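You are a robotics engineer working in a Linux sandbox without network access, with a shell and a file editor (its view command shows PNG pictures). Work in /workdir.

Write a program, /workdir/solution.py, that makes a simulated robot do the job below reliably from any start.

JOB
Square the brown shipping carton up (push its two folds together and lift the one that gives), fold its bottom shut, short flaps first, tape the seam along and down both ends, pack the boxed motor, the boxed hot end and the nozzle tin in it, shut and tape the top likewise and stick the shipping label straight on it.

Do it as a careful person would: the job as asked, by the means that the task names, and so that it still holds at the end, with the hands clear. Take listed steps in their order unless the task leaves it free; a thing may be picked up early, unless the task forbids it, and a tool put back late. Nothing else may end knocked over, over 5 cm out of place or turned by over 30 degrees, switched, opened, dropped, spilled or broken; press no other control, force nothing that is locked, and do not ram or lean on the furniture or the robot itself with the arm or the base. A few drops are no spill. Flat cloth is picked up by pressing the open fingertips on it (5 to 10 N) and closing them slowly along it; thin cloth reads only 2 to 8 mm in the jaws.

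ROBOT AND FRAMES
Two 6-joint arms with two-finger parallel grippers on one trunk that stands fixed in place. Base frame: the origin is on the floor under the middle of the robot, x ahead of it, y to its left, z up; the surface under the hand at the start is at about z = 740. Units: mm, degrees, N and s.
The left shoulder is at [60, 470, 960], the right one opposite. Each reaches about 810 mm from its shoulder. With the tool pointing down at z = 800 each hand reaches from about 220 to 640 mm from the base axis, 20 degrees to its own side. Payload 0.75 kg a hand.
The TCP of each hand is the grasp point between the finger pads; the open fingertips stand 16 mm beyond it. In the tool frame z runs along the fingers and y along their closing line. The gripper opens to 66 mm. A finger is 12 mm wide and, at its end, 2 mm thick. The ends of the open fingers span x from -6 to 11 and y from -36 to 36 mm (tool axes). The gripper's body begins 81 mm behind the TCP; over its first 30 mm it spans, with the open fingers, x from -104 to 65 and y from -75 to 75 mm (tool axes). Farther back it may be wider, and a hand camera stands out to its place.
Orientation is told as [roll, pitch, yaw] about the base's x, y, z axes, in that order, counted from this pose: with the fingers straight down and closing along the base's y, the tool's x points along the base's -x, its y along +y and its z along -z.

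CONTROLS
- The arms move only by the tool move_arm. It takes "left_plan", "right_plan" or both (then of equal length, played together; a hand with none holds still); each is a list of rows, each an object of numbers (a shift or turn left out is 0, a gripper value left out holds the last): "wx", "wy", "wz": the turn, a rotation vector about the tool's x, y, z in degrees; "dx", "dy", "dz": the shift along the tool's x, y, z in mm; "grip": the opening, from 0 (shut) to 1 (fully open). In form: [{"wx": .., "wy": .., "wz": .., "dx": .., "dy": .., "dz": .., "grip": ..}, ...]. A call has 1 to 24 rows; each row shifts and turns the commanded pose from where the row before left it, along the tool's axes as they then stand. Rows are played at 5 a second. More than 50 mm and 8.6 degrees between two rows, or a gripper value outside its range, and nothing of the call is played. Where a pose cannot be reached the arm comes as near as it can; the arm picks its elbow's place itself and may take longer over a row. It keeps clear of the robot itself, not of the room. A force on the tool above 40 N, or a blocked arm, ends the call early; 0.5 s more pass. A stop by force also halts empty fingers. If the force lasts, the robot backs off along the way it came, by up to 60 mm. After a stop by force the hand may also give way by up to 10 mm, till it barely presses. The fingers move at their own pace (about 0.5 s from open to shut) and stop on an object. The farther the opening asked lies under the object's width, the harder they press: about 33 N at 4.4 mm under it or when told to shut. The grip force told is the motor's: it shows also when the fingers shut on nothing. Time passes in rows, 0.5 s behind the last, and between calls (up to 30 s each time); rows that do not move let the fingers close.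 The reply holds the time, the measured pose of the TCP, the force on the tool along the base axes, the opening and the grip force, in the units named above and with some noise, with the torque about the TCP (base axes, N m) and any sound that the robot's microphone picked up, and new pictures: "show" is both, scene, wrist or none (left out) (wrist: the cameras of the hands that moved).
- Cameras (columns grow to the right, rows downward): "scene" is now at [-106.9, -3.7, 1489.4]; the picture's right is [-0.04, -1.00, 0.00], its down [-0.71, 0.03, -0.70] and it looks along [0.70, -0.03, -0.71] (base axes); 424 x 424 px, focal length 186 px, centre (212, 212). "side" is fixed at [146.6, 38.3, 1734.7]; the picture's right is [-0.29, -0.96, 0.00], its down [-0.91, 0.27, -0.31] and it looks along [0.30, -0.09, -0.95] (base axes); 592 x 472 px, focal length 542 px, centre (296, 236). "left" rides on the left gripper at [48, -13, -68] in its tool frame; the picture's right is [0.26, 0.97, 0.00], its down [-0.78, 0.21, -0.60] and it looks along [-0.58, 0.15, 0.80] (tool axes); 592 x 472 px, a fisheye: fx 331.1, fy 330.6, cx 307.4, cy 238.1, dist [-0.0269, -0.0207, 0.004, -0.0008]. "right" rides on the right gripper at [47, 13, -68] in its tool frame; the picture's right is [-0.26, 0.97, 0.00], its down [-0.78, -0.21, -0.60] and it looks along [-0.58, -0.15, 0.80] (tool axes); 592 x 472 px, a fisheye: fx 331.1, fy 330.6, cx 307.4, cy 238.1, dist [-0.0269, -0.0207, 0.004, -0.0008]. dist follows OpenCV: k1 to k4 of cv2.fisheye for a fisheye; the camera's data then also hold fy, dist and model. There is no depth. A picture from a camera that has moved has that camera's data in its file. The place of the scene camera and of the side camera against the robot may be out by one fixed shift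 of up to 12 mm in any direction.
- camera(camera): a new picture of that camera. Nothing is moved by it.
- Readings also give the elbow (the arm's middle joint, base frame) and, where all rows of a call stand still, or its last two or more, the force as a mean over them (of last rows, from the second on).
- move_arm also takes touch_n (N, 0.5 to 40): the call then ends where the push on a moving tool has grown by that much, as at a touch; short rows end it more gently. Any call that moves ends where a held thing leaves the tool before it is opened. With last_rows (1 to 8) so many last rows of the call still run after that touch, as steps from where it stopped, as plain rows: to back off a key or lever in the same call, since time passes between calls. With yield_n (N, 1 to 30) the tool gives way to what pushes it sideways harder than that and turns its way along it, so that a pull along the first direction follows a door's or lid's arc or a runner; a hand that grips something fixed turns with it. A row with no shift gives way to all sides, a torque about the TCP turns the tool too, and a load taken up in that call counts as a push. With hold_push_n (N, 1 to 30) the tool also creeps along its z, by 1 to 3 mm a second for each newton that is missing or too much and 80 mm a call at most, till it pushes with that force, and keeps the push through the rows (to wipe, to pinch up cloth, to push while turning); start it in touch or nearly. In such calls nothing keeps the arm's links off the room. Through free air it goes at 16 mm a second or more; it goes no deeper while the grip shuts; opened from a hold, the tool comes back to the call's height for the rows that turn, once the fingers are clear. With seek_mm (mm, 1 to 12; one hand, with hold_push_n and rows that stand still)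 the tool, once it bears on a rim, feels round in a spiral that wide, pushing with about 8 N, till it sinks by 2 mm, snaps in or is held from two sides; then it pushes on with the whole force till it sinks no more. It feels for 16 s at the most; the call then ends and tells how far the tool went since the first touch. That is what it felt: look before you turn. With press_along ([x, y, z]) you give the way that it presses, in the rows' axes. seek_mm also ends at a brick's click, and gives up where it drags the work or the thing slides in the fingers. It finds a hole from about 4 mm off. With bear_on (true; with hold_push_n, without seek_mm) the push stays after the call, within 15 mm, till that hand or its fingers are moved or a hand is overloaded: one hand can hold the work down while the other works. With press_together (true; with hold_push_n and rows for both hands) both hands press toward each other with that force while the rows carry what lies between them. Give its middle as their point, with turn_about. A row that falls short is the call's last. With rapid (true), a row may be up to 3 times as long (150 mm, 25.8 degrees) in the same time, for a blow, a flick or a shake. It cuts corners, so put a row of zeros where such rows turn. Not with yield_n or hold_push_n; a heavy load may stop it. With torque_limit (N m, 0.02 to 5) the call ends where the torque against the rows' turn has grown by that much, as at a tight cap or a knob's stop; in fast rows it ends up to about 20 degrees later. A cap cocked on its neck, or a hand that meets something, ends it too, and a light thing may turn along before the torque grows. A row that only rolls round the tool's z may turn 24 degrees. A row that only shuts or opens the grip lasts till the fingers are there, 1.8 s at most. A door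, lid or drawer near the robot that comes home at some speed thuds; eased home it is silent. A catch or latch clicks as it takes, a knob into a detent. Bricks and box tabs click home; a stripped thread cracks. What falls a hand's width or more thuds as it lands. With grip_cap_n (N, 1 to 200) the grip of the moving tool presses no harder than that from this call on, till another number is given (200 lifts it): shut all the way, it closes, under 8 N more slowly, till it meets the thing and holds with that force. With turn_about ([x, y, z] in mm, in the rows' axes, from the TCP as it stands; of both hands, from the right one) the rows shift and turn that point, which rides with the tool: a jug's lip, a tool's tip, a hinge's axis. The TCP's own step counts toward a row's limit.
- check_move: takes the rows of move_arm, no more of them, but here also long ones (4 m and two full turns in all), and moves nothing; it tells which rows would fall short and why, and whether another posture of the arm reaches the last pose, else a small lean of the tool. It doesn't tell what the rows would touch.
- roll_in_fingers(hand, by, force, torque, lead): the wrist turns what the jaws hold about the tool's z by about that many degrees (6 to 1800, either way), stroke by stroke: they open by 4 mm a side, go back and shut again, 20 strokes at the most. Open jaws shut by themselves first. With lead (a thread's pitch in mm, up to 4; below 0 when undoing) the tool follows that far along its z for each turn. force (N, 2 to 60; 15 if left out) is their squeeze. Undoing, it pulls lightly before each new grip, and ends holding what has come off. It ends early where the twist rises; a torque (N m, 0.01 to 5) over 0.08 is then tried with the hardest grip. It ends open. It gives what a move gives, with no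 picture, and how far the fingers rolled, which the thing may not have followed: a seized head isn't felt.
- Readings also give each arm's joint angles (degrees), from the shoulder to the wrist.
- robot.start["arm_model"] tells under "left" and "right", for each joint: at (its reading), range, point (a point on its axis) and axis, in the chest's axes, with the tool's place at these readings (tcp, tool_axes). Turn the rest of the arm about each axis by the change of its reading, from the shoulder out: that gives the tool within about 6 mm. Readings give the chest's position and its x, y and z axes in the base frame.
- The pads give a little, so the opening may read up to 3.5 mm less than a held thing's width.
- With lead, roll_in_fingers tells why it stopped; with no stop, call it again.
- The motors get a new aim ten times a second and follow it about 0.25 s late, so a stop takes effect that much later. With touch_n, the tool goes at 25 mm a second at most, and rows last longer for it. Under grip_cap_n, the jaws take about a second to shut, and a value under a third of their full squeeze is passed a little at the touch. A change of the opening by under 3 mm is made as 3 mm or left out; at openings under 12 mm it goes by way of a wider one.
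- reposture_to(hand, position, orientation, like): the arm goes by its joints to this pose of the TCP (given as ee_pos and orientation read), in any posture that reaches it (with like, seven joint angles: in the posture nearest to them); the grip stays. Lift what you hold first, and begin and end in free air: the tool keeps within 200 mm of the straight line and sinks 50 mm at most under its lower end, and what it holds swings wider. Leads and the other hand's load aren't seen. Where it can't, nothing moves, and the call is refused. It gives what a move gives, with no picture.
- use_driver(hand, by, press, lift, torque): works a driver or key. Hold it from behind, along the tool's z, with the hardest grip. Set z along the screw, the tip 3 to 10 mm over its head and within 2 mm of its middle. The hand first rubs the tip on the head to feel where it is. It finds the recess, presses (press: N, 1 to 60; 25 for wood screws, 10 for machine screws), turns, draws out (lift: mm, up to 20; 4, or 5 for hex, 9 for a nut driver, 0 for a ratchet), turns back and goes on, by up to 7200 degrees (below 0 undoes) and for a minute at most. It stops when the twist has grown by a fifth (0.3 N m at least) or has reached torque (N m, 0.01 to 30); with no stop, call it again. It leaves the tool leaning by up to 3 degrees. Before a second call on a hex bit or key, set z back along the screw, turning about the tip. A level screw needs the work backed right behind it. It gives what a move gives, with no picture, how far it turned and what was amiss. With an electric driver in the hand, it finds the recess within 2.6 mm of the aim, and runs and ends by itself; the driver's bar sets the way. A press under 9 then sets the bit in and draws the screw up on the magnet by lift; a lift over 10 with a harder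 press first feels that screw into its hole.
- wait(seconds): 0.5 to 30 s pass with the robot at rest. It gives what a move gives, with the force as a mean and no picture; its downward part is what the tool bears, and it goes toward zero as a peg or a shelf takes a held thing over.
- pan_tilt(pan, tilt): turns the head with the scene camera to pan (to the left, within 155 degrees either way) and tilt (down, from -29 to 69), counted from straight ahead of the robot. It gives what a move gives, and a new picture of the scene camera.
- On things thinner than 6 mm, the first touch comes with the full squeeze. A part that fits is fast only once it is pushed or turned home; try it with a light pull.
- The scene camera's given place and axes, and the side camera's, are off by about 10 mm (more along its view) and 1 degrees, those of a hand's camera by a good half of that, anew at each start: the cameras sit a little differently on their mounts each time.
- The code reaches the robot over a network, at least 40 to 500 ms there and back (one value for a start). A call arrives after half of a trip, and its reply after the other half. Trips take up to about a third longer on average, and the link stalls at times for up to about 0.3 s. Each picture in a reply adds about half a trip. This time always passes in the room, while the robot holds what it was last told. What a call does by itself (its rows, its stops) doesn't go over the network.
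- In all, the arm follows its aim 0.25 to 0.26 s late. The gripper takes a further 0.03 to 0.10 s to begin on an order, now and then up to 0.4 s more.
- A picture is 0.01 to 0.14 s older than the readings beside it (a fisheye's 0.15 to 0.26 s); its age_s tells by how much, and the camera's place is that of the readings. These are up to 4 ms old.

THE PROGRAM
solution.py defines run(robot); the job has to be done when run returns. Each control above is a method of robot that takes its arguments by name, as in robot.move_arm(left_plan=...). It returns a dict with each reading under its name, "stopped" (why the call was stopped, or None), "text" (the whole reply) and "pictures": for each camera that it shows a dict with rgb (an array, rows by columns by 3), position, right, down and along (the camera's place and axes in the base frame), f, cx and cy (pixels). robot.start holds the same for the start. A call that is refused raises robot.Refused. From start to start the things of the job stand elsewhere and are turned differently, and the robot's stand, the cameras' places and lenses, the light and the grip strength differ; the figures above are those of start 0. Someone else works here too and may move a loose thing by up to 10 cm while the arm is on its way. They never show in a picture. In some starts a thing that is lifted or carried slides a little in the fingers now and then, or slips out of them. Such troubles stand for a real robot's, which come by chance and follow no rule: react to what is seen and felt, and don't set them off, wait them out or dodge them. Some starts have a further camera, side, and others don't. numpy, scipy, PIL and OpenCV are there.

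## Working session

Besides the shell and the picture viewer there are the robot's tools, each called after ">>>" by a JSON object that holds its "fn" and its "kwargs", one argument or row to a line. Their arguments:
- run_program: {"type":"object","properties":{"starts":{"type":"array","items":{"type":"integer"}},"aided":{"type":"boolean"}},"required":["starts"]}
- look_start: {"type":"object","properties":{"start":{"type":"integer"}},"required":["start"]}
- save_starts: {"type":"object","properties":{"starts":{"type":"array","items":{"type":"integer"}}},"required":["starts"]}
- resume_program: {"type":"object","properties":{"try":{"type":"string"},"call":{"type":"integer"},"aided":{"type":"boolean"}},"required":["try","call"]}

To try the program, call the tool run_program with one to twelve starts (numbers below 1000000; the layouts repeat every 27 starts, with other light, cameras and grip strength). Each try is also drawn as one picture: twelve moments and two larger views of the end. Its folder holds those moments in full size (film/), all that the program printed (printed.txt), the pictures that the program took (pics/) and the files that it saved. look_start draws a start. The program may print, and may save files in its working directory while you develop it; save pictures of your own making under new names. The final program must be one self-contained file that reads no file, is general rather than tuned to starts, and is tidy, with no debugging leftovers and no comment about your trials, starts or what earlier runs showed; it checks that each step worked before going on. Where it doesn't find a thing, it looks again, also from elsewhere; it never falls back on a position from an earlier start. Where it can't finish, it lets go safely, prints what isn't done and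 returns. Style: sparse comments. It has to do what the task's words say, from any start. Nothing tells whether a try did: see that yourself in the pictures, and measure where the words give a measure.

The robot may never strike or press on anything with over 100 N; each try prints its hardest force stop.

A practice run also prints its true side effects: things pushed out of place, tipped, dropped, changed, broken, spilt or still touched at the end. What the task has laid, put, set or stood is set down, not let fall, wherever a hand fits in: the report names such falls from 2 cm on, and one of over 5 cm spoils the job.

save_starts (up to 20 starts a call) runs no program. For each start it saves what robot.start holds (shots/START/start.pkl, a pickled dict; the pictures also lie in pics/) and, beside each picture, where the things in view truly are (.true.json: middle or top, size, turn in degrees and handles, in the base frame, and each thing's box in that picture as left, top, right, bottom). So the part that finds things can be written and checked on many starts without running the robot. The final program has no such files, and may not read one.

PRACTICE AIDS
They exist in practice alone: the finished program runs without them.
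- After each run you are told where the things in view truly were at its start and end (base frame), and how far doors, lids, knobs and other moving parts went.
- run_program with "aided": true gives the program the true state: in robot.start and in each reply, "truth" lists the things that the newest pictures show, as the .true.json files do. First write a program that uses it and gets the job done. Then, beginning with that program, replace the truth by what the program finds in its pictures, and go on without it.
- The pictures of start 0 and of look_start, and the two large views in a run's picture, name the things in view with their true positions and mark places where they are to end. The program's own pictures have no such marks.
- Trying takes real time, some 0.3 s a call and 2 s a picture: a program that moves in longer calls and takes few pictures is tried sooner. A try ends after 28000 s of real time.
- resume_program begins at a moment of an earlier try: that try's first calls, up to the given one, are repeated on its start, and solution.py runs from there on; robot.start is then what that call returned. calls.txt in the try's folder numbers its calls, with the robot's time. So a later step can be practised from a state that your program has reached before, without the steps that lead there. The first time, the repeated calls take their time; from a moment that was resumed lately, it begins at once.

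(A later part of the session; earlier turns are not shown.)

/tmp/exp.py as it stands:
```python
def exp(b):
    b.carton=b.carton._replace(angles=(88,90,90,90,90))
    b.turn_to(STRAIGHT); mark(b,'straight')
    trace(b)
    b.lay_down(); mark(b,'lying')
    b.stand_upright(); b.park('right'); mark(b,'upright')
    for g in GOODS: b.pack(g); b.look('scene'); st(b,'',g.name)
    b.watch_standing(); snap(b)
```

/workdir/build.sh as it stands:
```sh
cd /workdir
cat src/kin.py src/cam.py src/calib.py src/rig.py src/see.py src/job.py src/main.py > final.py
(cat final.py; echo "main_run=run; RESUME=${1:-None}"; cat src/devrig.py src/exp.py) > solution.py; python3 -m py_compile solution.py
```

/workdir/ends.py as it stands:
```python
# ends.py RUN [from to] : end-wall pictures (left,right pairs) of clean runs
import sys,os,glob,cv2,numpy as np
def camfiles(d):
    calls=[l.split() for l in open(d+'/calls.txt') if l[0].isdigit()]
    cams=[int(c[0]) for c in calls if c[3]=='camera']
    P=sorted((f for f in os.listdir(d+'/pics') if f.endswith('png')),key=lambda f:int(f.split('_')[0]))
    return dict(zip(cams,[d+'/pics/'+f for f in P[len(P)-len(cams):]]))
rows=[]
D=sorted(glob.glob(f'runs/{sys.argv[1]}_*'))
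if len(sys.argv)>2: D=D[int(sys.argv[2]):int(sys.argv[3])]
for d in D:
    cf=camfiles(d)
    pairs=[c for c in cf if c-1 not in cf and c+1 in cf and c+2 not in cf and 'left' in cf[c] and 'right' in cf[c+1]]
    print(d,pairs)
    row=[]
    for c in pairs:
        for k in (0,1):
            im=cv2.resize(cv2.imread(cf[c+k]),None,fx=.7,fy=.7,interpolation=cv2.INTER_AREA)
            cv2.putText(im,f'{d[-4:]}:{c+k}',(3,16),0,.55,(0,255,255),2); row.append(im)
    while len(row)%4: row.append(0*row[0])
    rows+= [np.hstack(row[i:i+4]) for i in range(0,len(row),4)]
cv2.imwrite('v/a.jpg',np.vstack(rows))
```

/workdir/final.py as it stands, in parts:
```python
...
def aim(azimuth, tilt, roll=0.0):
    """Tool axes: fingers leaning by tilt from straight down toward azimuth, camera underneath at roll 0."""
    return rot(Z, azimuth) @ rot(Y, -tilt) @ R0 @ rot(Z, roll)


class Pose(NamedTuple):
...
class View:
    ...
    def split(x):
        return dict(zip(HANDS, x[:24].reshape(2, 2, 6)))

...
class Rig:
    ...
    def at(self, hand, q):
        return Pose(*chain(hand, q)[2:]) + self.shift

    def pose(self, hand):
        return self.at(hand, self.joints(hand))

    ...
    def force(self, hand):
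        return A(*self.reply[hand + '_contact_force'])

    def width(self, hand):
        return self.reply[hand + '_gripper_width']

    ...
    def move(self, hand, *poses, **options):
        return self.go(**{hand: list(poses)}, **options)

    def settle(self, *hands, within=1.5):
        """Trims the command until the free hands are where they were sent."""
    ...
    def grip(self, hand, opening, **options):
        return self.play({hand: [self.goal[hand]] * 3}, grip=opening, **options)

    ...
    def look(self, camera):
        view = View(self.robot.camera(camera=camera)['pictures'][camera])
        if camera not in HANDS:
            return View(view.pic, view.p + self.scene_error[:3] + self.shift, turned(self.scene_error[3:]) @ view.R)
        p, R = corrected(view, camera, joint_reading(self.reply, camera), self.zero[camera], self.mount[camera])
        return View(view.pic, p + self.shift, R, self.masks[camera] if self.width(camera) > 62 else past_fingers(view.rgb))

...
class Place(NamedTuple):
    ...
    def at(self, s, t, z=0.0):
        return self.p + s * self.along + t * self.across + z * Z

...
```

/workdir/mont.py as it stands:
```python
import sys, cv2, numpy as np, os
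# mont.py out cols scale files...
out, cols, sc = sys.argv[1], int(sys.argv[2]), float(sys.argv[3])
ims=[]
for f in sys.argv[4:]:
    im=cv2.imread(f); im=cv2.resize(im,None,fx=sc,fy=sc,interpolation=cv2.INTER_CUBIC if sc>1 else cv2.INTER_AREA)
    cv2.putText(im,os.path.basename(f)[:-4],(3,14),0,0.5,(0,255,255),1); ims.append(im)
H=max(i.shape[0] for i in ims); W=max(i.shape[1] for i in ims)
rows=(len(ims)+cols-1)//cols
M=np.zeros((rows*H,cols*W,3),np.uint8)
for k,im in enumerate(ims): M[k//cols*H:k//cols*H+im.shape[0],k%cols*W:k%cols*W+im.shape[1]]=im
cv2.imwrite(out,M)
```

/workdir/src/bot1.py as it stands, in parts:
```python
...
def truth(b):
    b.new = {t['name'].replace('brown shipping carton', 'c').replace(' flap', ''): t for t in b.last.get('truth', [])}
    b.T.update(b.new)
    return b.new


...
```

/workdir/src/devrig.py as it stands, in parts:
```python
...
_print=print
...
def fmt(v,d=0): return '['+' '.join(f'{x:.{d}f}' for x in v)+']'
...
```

View /workdir/v/e1.jpg

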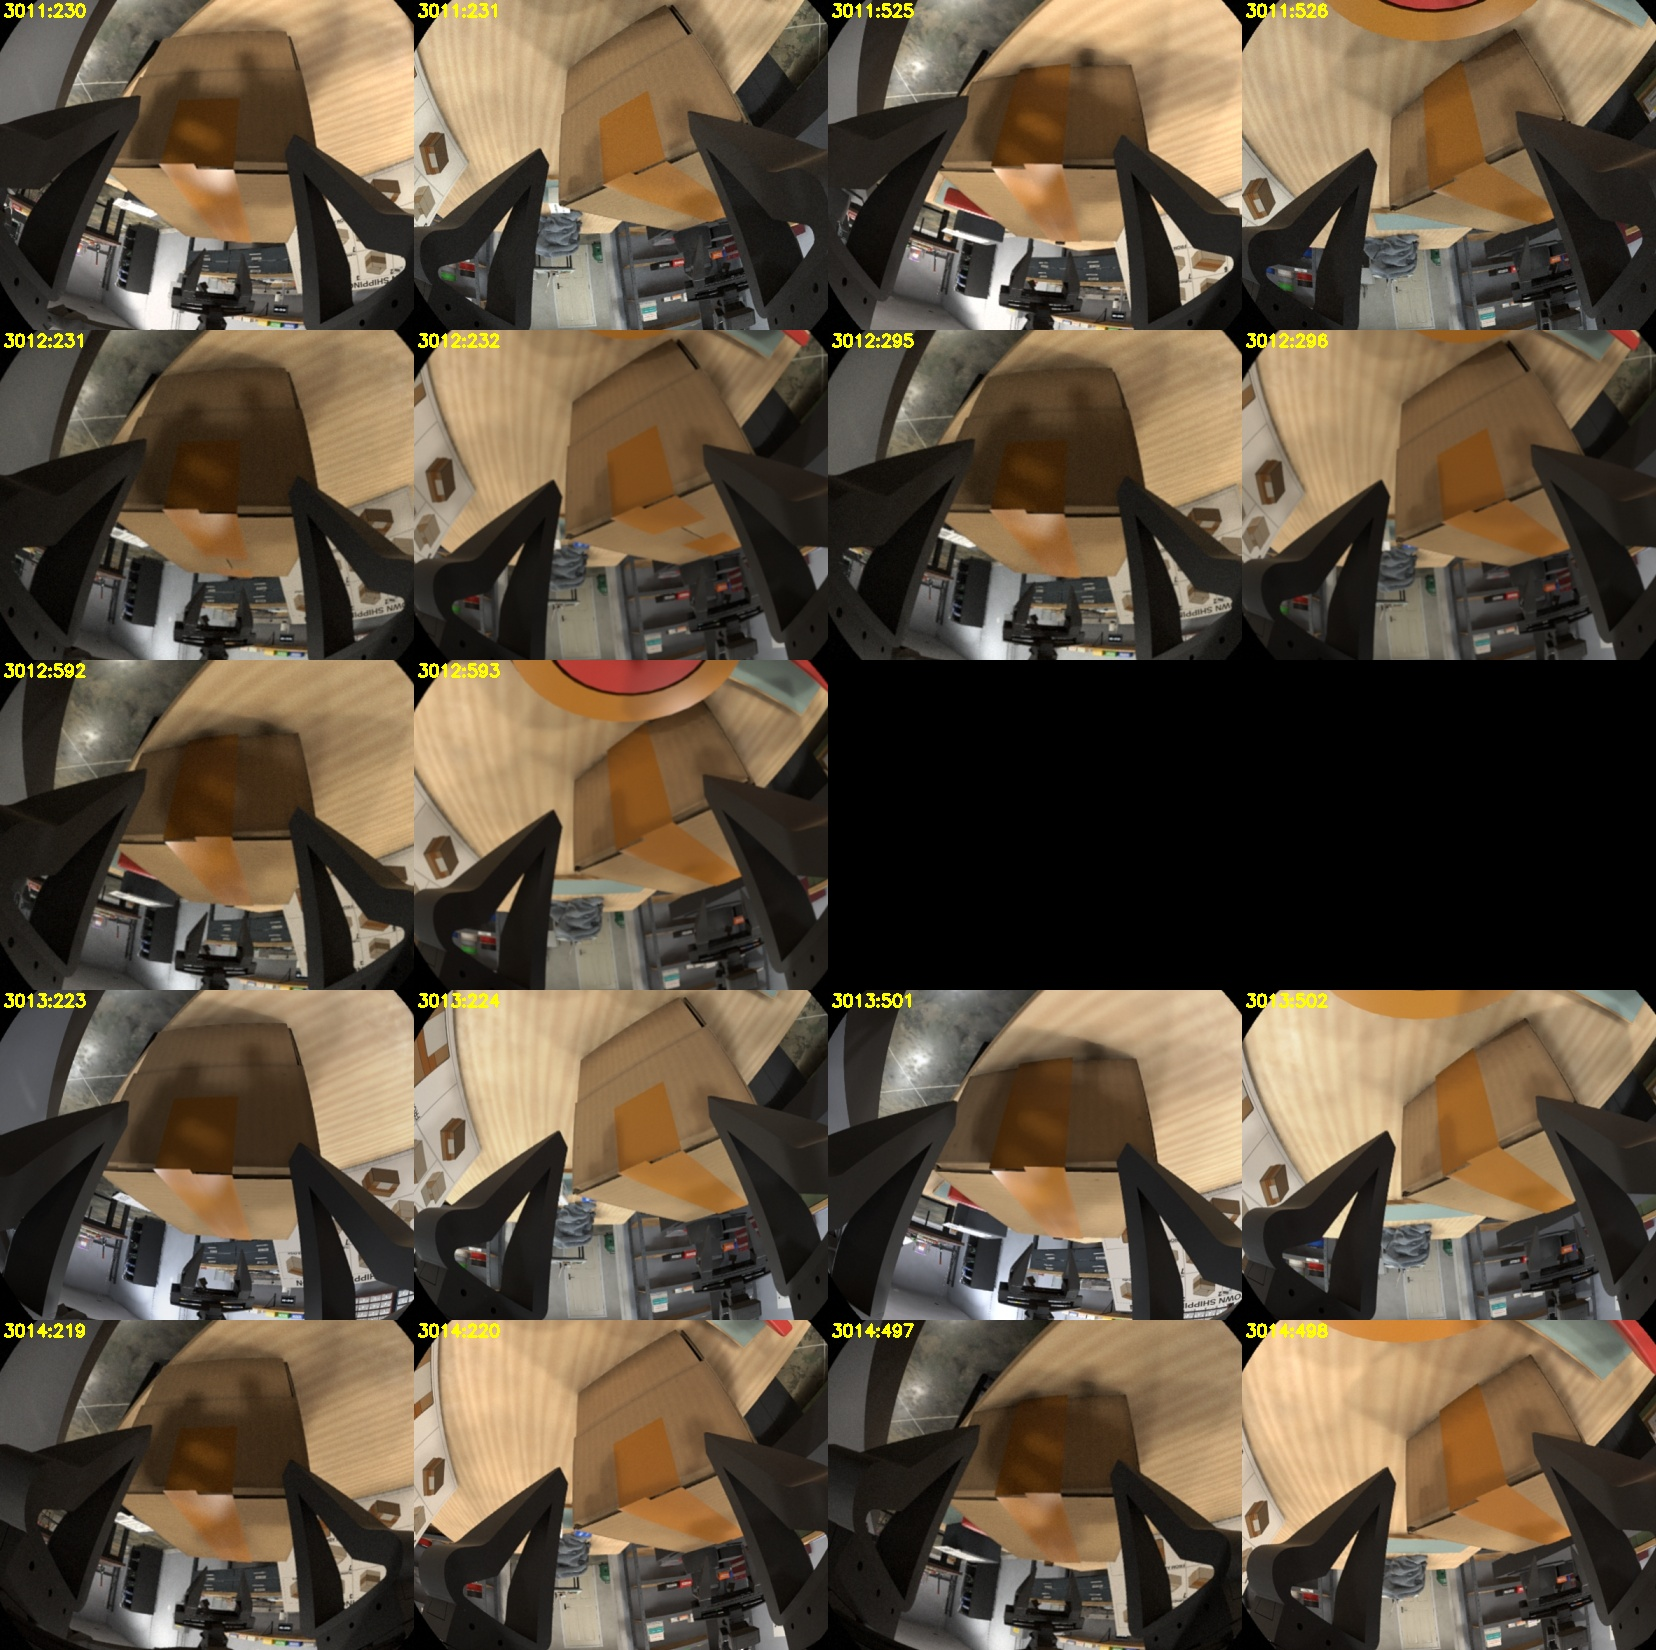

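View /workdir/v/e2.jpg

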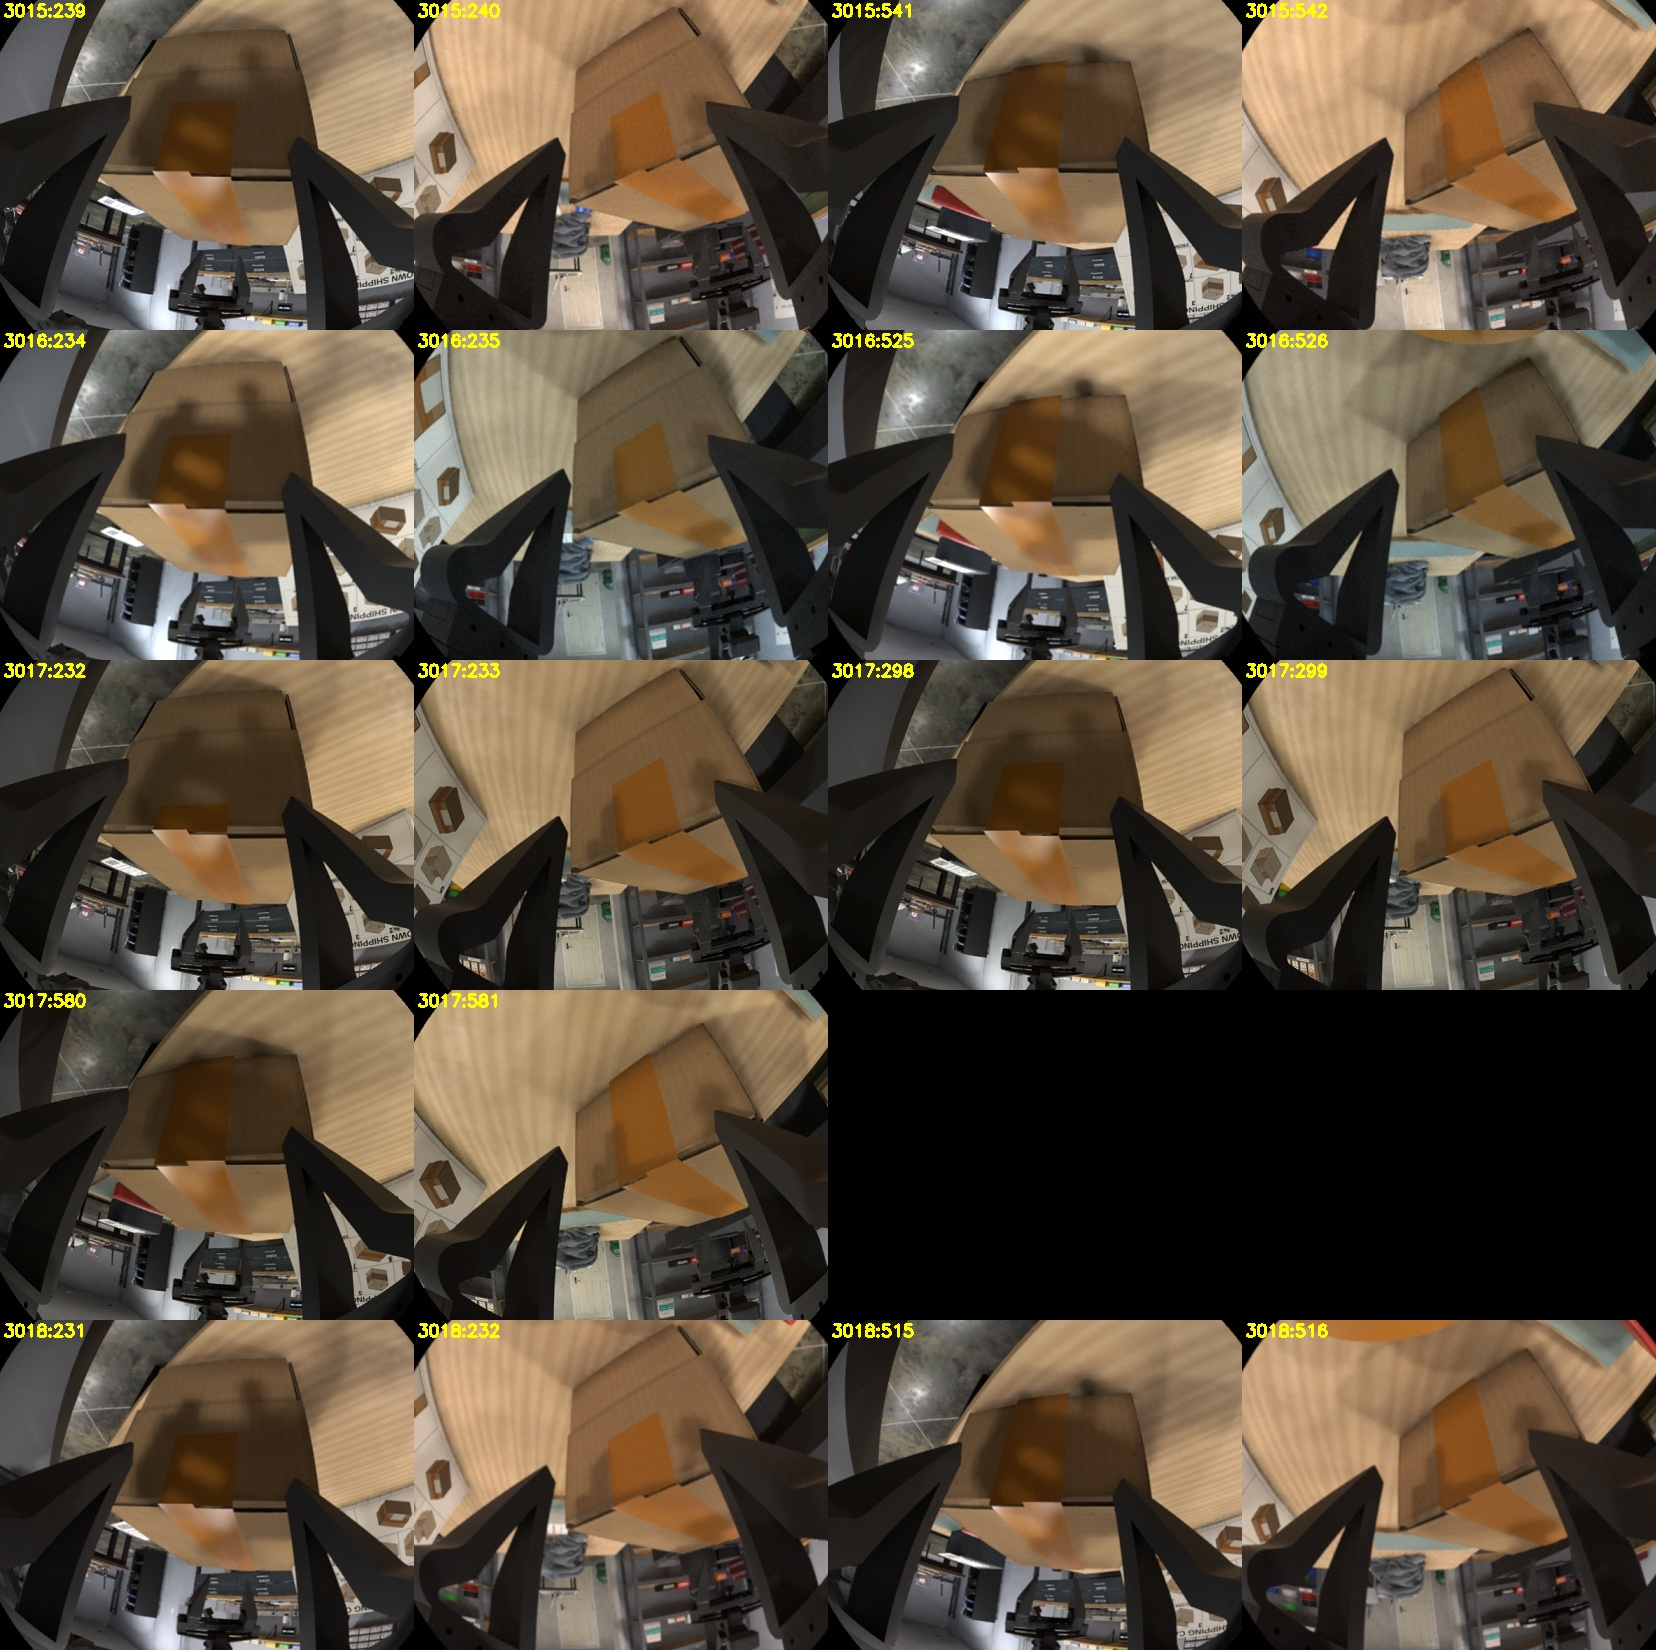

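View /workdir/v/e3.jpg

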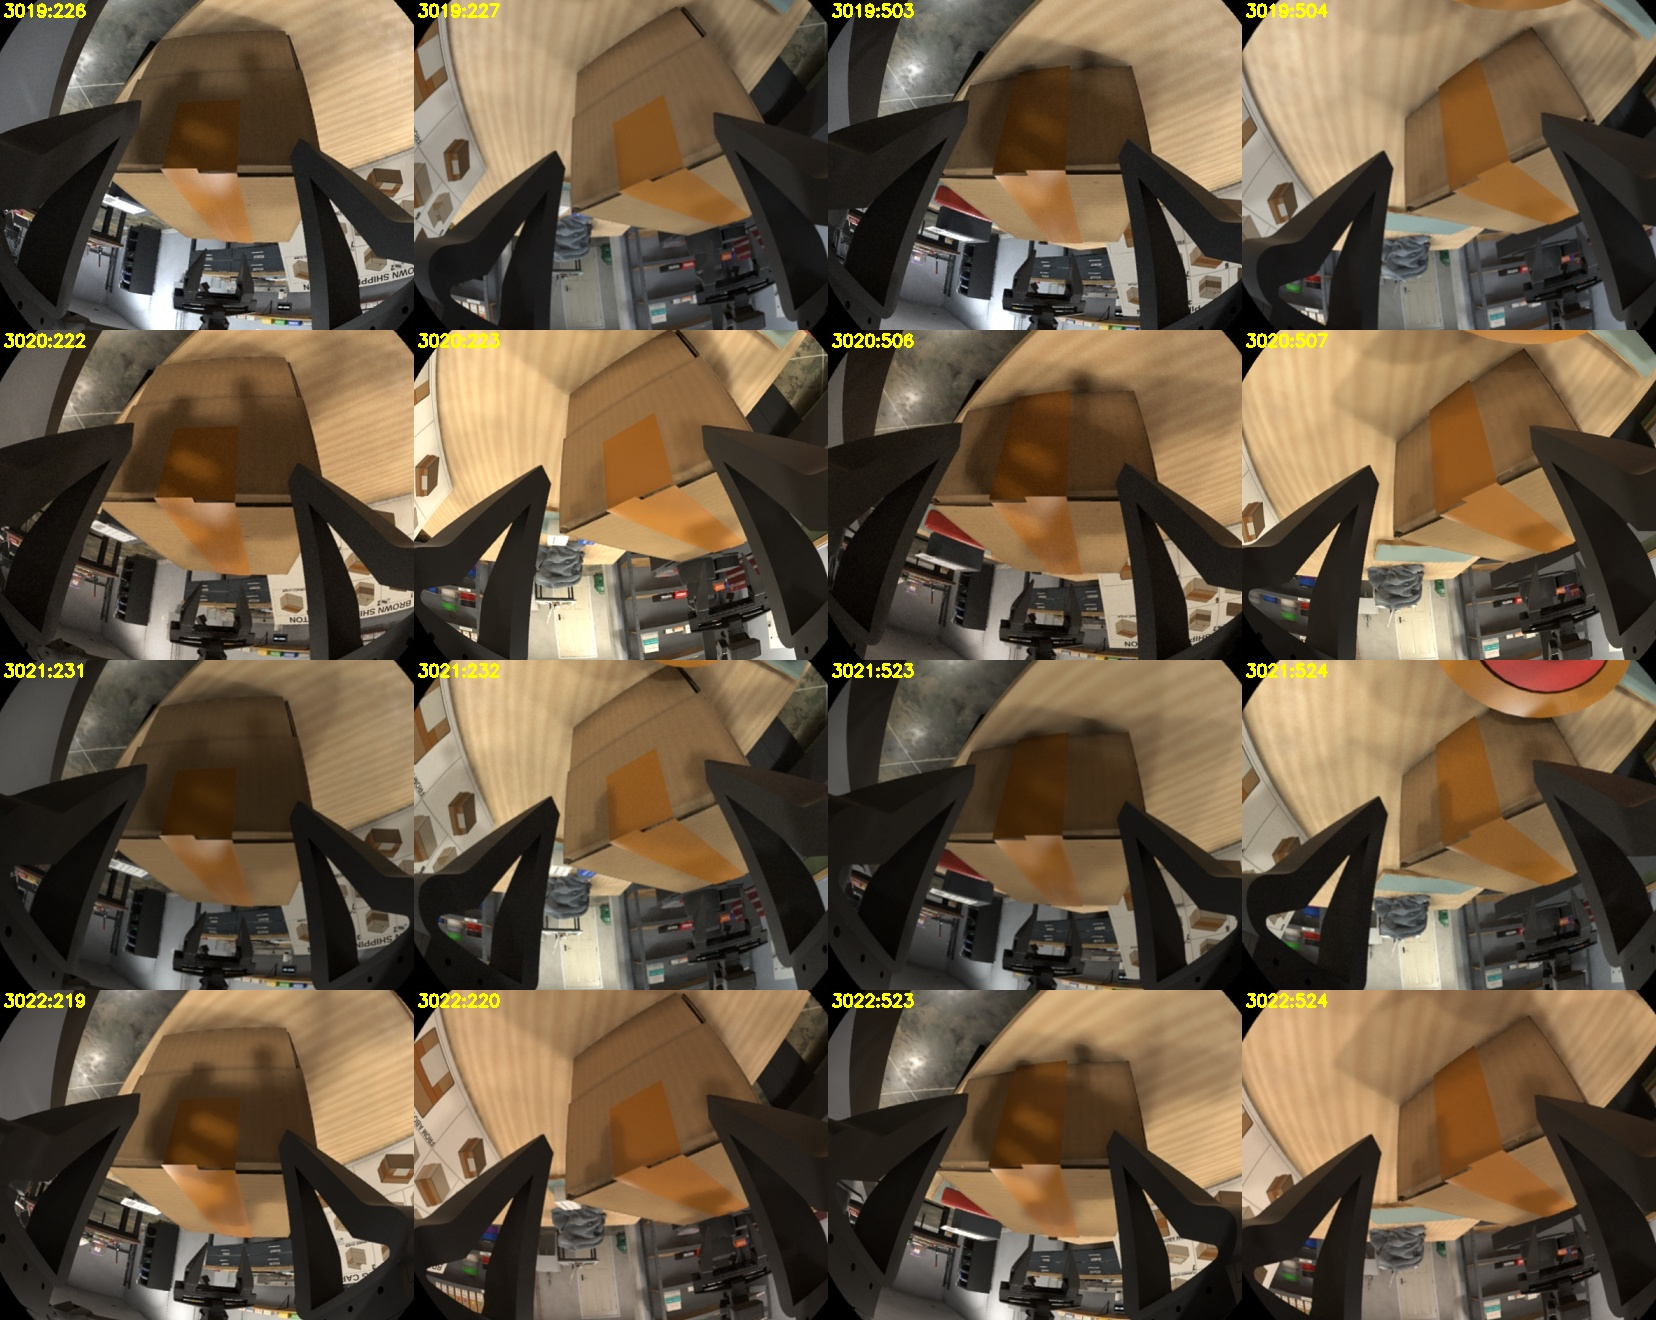

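```bash
cd /workdir && cat > lasts.py <<'E'
# lasts.py RUN : last label picture and the look into the carton after the last good
import sys,os,glob,cv2,numpy as np
exec(open('ends.py').read().split('rows=[]')[0].split('\n',1)[1])
L,G=[],[]
for d in sorted(glob.glob(f'runs/{sys.argv[1]}_*')):
    cf=camfiles(d)
    solo=[c for c in cf if c-1 not in cf and c+1 in cf and c+2 not in cf and 'left' in cf[c] and 'scene' in cf[c+1]]
    pairs=[c for c in cf if c-1 not in cf and c+1 in cf and c+2 not in cf and 'left' in cf[c] and 'right' in cf[c+1]]
    def im(c,box):
        i=cv2.imread(cf[c])[box[0]:box[1],box[2]:box[3]].copy(); cv2.putText(i,f'{d[-4:]}:{c}',(3,16),0,.55,(0,255,255),2); return i
    L.append(im(solo[-1],(0,240,130,530)))
    before=[c for c in solo if c<pairs[-1]-100]
    G.append(im(before[-1],(0,240,130,530)))
def grid(I):
    while len(I)%4: I.append(0*I[0])
    return np.vstack([np.hstack(I[i:i+4]) for i in range(0,len(I),4)])
cv2.imwrite('v/a.jpg',np.vstack([grid(L),grid(G)]))
E
./py lasts.py 113
```

```text
(no output)
```

View /workdir/v/a.jpg

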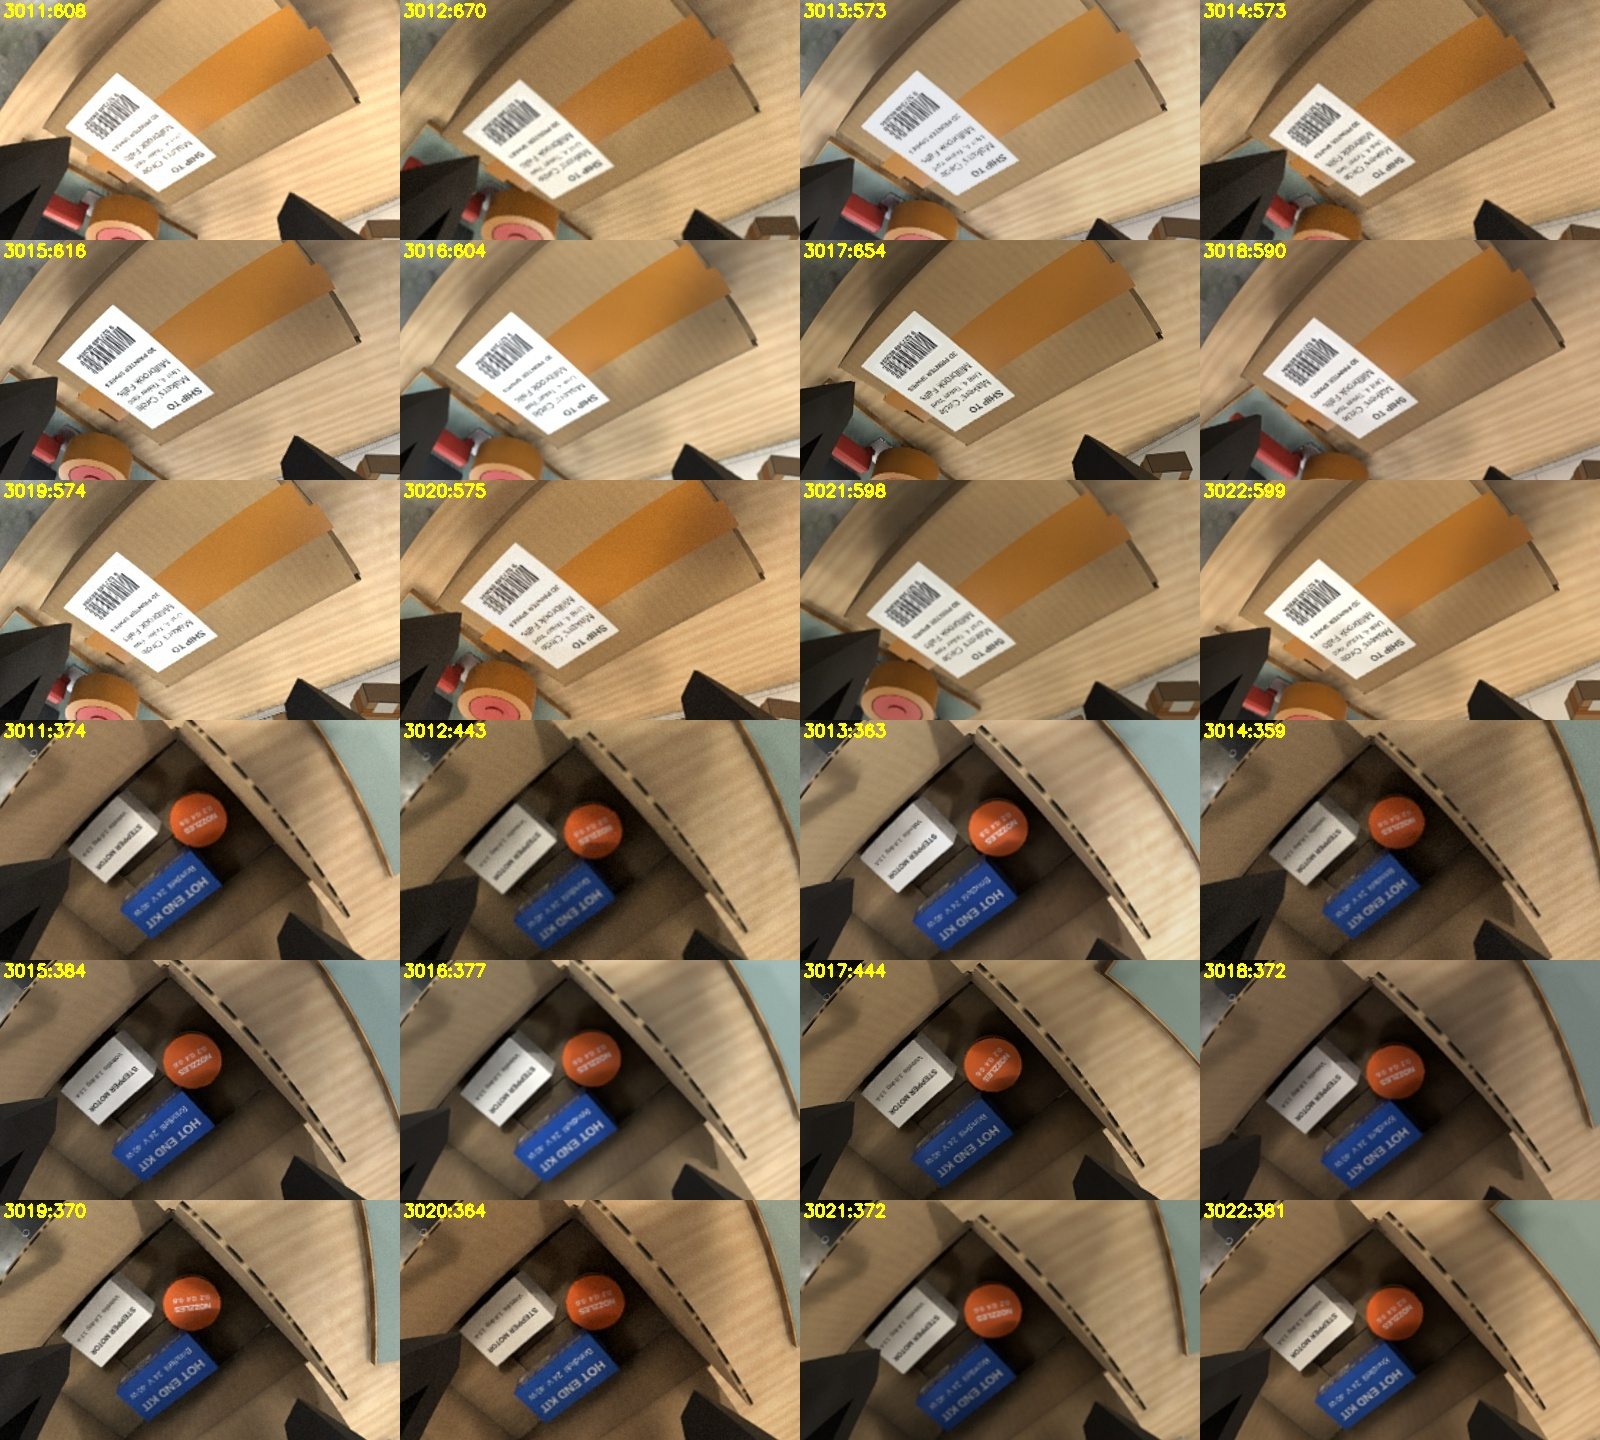

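```bash
cd /workdir; cat src/exp.py; ls runs/112_start2002/ | grep -v loc_; cat ed.py
```

```text
def wrapm(name,after):
    f=getattr(Job,name)
    def g(s,*a):
        r=f(s,*a)
        try: after(s,*a)
        except Exception as e: print('DEVERR',repr(e))
        return r
    setattr(Job,name,g)
def traced(b,name,*hands):
    f=getattr(Job,name)
    def g(s,*a):
        go=Job.go; trace(s,*hands)
        try: return f(s,*a)
        finally: Job.go=go
    setattr(Job,name,g)
for _n in ('survey','slide_flat','open_tube','square_up','fold_shut','tape_seam','lay_down','turn_over','pack_goods'): wrapm(_n,lambda s,n=_n:mark(s,n))
wrapm('pack',lambda s,g:st(s,'',g.name))
def _tr(s,*a):
    import traceback
    Exception.__init__(s,*a); print('TROUBLE',DEV[0].robot.n,str(s)[:90],[f'{f.name}:{f.lineno}' for f in traceback.extract_stack() if f.name not in('g','go','move','play','repeat','_tr','both','run','main_run','<module>')][-3:])
Trouble.__init__=_tr
_init=Job.__init__
def init(s,r): _init(s,r); DEV[:]=[s]
Job.__init__=init
if not RESUME:
    def run(robot):
        try: main_run(Counter(robot))
        except Exception as e:
            import traceback; print('FAIL',repr(e),[f'{f.name}:{f.lineno}' for f in traceback.extract_tb(e.__traceback__)][-4:])
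        finally: mark(DEV[0],'end'); pickle.dump(LOG,open('log.pkl','wb')); pickle.dump(STATES,open('states.pkl','wb')); print('cpu',round(time.process_time()))
_rt=Job.run_tape
def rt(s):
    go=Job.go
    def g(s,**k):
        go(s,**k)
        if 'right' in k and s.robot.truth and k['speed']<9: snap(s,'scene'); gunstate(s); print(' w',s.width('right'),s.robot.n)
    Job.go=g
    try: _rt(s)
    finally: Job.go=go
Job.run_tape=rt
_sit=Job.seam_is_taped
def sit(s):
    r=_sit(s); print('TAPE',r); return r
Job.seam_is_taped=sit
_spot=spot_label
def spot_label(view,guess,*a):
    f=_spot(view,guess,*a); b=DEV[0]
    pickle.dump(([(view.pic,view.p,view.R,view.mask)],'spot_label',tuple(guess),a,{},tuple(f),b.robot.truth),open(f'loc_{b.robot.n}.pkl','wb'))
    print(f'#{b.robot.n} SEE label {fmt(f.p)} {f.yaw:.0f} m{f.match:.2f}',end='')
    if b.robot.truth: st(b,'','shipping label')
    else: print()
    return f
calls.txt
film
film.png
log.pkl
log.txt
mark_147.pkl
mark_15.pkl
mark_235.pkl
mark_266.pkl
mark_283.pkl
mark_379.pkl
mark_38.pkl
mark_441.pkl
mark_519.pkl
mark_594.pkl
mark_76.pkl
mark_88.pkl
pics
printed.txt
solution.py
states.pkl
import re
def sub(a,b,f='job'):
    p=f'/workdir/src/{f}.py'; s=open(p).read(); assert s.count(a)==1,(s.count(a),a); open(p,'w').write(s.replace(a,b))
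def put(code,f='job'):
    """replace (or append) a def by name"""
    p=f'/workdir/src/{f}.py'; s=open(p).read(); code=code.strip('\n')
    m=re.match(r'( *)(def|class) (\w+)',code); ind,name=m[1],m[3]
    m=re.search(rf'^{ind}(def|class) {name}\b.*\n((?:{ind} .*)?\n)*',s,re.M)
    if m: old=m[0].rstrip('\n'); s=s[:m.start()]+code+s[m.start()+len(old):]
    else: s=s.rstrip('\n')+('\n\n' if ind else '\n\n\n')+code+'\n'
    open(p,'w').write(s)
```

```bash
cd /workdir && grep -n "def snap" -A8 src/*.py | head -20; cp src/exp.py src/exp_base.py; cat >> src/exp.py <<'E'
def tell(b,tag):
    for cam in ('right','scene'):
        v=b.look(cam); T=truth(b)
        if cam=='right': cv2.imwrite(f'x_{tag}.png',v.rgb[...,::-1])
        o=' | '.join(f"{n[:5]} {fmt(T[n]['centre'])} y{T[n].get('yaw')} t{T[n].get('tilt')} {T[n].get('size') if tag=='0' else ''}" for n in ('shipping label','label feeder') if n in T)
        _print(tag,cam,fmt(b.pose('right').p),'w',b.width('right'),'F',fmt(b.force('right')),o)
def exp(b):
    label=b.label; _print(label)
    take = Pose(label.at(-47, -24, 1), aim(label.yaw + 80, 84, 90))
    tell(b,'0')
    b.move('right', take, speed=10); b.settle('right'); tell(b,'1')
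    b.grip('right', 0); tell(b,'2')
    b.move('right', take - 15 * label.along + 5 * Z, speed=7); tell(b,'3')
    b.move('right', take - 25 * label.along + 50 * Z, speed=7); tell(b,'4')
    b.move('right', take + 90 * Z, speed=20); tell(b,'5')
E
sh build.sh "('112_start2002',544)"; cmp final.py final_112.py && echo same
```

```text
src/devrig.py:121:def snap(b,*cams):
src/devrig.py-122-    for c in cams or ('side',): b.robot.camera(camera=c)
src/devrig.py-123-def gunstate(b):
src/devrig.py-124-    T=truth(b); g=T.get('red tape gun')
src/devrig.py-125-    if not g or not g.get('handles'): return print(' gun ?')
src/devrig.py-126-    p,R=b.pose('right'); h=A(*g['handles'][0]); v=A(*g['centre'])-h
src/devrig.py-127-    G=Rot.align_vectors([unit(v),-R[:,1]],[unit(A(93.7,16.6,0)),Y],weights=[1000,1])[0].as_matrix()
src/devrig.py-128-    P=h+G@A(234,-33.5,0); u=v@R; o=f" gun t{atan2(u[2],u[0]):.0f} sk{atan2(u[1],np.hypot(u[0],u[2]))+10:.0f} reach{fmt((P-p-R@PIVOT)@G)} F{fmt(b.force('right'))} q3={b.joints('right')[2]:.0f}"
src/devrig.py-129-    try:
same
```

>>> {"fn": "resume_program", "kwargs": {
  "try": "112_start2002",
  "call": 544,
  "aided": true
}}

```text
start 2002: the program ran to its end; ended at 1451 s after 18 calls; force stops 0; side effects: ct label is still touched; picture: runs/114_start2002/film.png
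truly, at the start (base frame, mm): brown shipping carton middle [429.0, 107.0, 742.0], turned -66.0 degrees; boxed motor middle [574.0, 352.0, 775.0], turned -88.0 degrees; brown shipping carton inside top [388.0, 89.0, 818.0], turned -66.0 degrees; boxed hot end middle [482.0, 356.0, 769.0], turned -97.0 degrees; nozzle tin middle [392.0, 356.0, 766.0], turned -93.0 degrees; shipping label middle [417.0, -442.0, 829.0], turned -90.0 degrees; brown shipping carton back bottom flap middle [408.0, -66.0, 751.0], turned to 0.0 degrees (shut 90.0, open 0.0); brown shipping carton front bottom flap middle [348.0, 71.0, 742.0], turned to 0.0 degrees (shut 90.0, open 0.0); brown shipping carton back wall middle [489.0, -31.0, 751.0], turned to 178.0 degrees (shut 90.0, open 0.0); brown shipping carton left bottom flap middle [337.0, 105.0, 748.0], turned to 0.0 degrees (shut 90.0, open 0.0); brown shipping carton left wall middle [415.0, 139.0, 748.0], turned to 2.0 degrees (shut 90.0, open 0.0); brown shipping carton back top flap middle [571.0, 5.0, 751.0], turned to 0.0 degrees (shut 90.0, open 0.0); order board middle [484.0, 356.0, 747.0], turned -93.0 degrees; brown shipping carton front top flap middle [511.0, 142.0, 742.0], turned to 0.0 degrees (shut 90.0, open 0.0); red tape gun middle [480.0, -293.0, 783.0], turned 2.0 degrees; brown shipping carton left top flap middle [493.0, 173.0, 748.0], turned to 0.0 degrees (shut 90.0, open 0.0)
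truly, at the end (base frame, mm): brown shipping carton middle [467.0, 23.0, 792.0], turned -86.0 degrees; boxed motor middle [348.0, 11.0, 766.0], turned -83.0 degrees; brown shipping carton inside top [390.0, 18.0, 748.0], turned -86.0 degrees; boxed hot end middle [430.0, 10.0, 762.0], turned -86.0 degrees; nozzle tin middle [386.0, 83.0, 759.0], turned -100.0 degrees; shipping label middle [414.0, -444.0, 905.0], turned -90.0 degrees; label feeder middle [443.0, -442.0, 791.0], turned -90.0 degrees; packing tool board middle [482.0, -374.0, 747.0], turned -90.0 degrees; red tape gun middle [483.0, -280.0, 783.0], turned 2.0 degrees; brown shipping carton left top flap middle [387.0, 88.0, 839.0], turned to 90.0 degrees (shut 90.0, open 0.0); brown shipping carton back top flap middle [352.0, 9.0, 843.0], turned to 90.2 degrees (shut 90.0, open 0.0); brown shipping carton left wall middle [383.0, 126.0, 792.0], turned to 87.4 degrees (shut 90.0, open 0.0); brown shipping carton front top flap middle [429.0, 20.0, 843.0], turned to 90.3 degrees (shut 90.0, open 0.0); brown shipping carton back wall middle [314.0, 7.0, 792.0], turned to 92.6 degrees (shut 90.0, open 0.0); brown shipping carton right top flap middle [393.0, -59.0, 839.0], turned to 90.0 degrees (shut 90.0, open 0.0); brown shipping carton left bottom flap middle [387.0, 88.0, 745.0], turned to 89.7 degrees (shut 90.0, open 0.0)
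truly, parts that move: brown shipping carton back bottom flap turns from 90 (shut) to 0 (open) degrees: 0 at the start, -22.6 to 90.3 on the way, 90 at the end; brown shipping carton front bottom flap turns from 90 (shut) to 0 (open) degrees: 0 at the start, -3.1 to 90.3 on the way, 90 at the end; brown shipping carton back wall turns from 90 (shut) to 0 (open) degrees: 178 at the start, 45 to 178 on the way, 92.6 at the end; brown shipping carton left bottom flap turns from 90 (shut) to 0 (open) degrees: 0 at the start, -0.9 to 155 on the way, 89.7 at the end; brown shipping carton left wall turns from 90 (shut) to 0 (open) degrees: 2 at the start, 2 to 135 on the way, 87.4 at the end; brown shipping carton back top flap turns from 90 (shut) to 0 (open) degrees: 0 at the start, -58.5 to 90.4 on the way, 90.2 at the end; brown shipping carton front top flap turns from 90 (shut) to 0 (open) degrees: 0 at the start, -59.9 to 90.4 on the way, 90.3 at the end; brown shipping carton left top flap turns from 90 (shut) to 0 (open) degrees: 0 at the start, -0.7 to 151.5 on the way, 90 at the end
Place(p=array([ 422.3, -442.7,  829. ]), yaw=np.float64(-0.7999999999999996), angles=(), match=np.float32(0.96073294))
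0 right [362 -525 838] w 23.0 F [-4 4 4] shipp [417 -442 829] y-90.0 t0 [76.0, 114.0, 0.0] | label [443 -442 791] y-90.0 t0 [120.0, 118.0, 75.0]
0 scene [362 -525 838] w 23.0 F [-4 4 4] shipp [417 -442 829] y-90.0 t0 [76.0, 114.0, 0.0] | label [443 -442 791] y-90.0 t0 [120.0, 118.0, 75.0]
1 right [375 -466 829] w 23.0 F [-2 2 -5] shipp [417 -442 829] y-90.0 t0  | label [443 -442 791] y-90.0 t0 
1 scene [375 -466 829] w 23.0 F [-2 2 -5] shipp [417 -442 829] y-90.0 t0  | label [443 -442 791] y-90.0 t0 
2 right [375 -466 831] w 0.6 F [0 -2 0] shipp [417 -442 831] y-90.0 t0  | label [443 -442 791] y-90.0 t0 
2 scene [375 -466 831] w 0.6 F [0 -2 0] shipp [417 -442 831] y-90.0 t0  | label [443 -442 791] y-90.0 t0 
3 right [358 -466 834] w 0.3 F [6 -3 -8] shipp [400 -442 831] y-90.0 t5  | label [443 -442 791] y-90.0 t0 
3 scene [358 -466 834] w 0.3 F [6 -3 -8] shipp [400 -442 831] y-90.0 t5  | label [443 -442 791] y-90.0 t0 
4 right [348 -465 880] w 0.3 F [5 -4 -8] shipp [388 -443 864] y-90.0 t18  | label [443 -442 791] y-90.0 t0 
4 scene [348 -465 880] w 0.3 F [5 -4 -8] shipp [387 -442 865] y-90.0 t18  | label [443 -442 791] y-90.0 t0 
5 right [374 -465 920] w 0.3 F [-1 0 -6] shipp [414 -444 904] y-90.0 t19  | label [443 -442 791] y-90.0 t0 
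5 scene [374 -465 920] w 0.3 F [-1 0 -6] shipp [414 -444 904] y-90.0 t19  | label [443 -442 791] y-90.0 t0 
cpu 1
```

```bash
cd /workdir && ./py mont.py v/a.jpg 3 1 runs/114_start2002/x_0.png runs/114_start2002/x_1.png runs/114_start2002/x_2.png; sed -i 's/take = Pose(label.at(-47, -24, 1), aim(label.yaw + 80, 84, 90))/take = Pose(label.at(-43, -24, 1), aim(label.yaw + 80, 84, 90))/; s/for cam in (.right.,.scene.):/for cam in ("right",):/' src/exp.py && sh build.sh "('112_start2002',544)"
```

```text
(no output)
```

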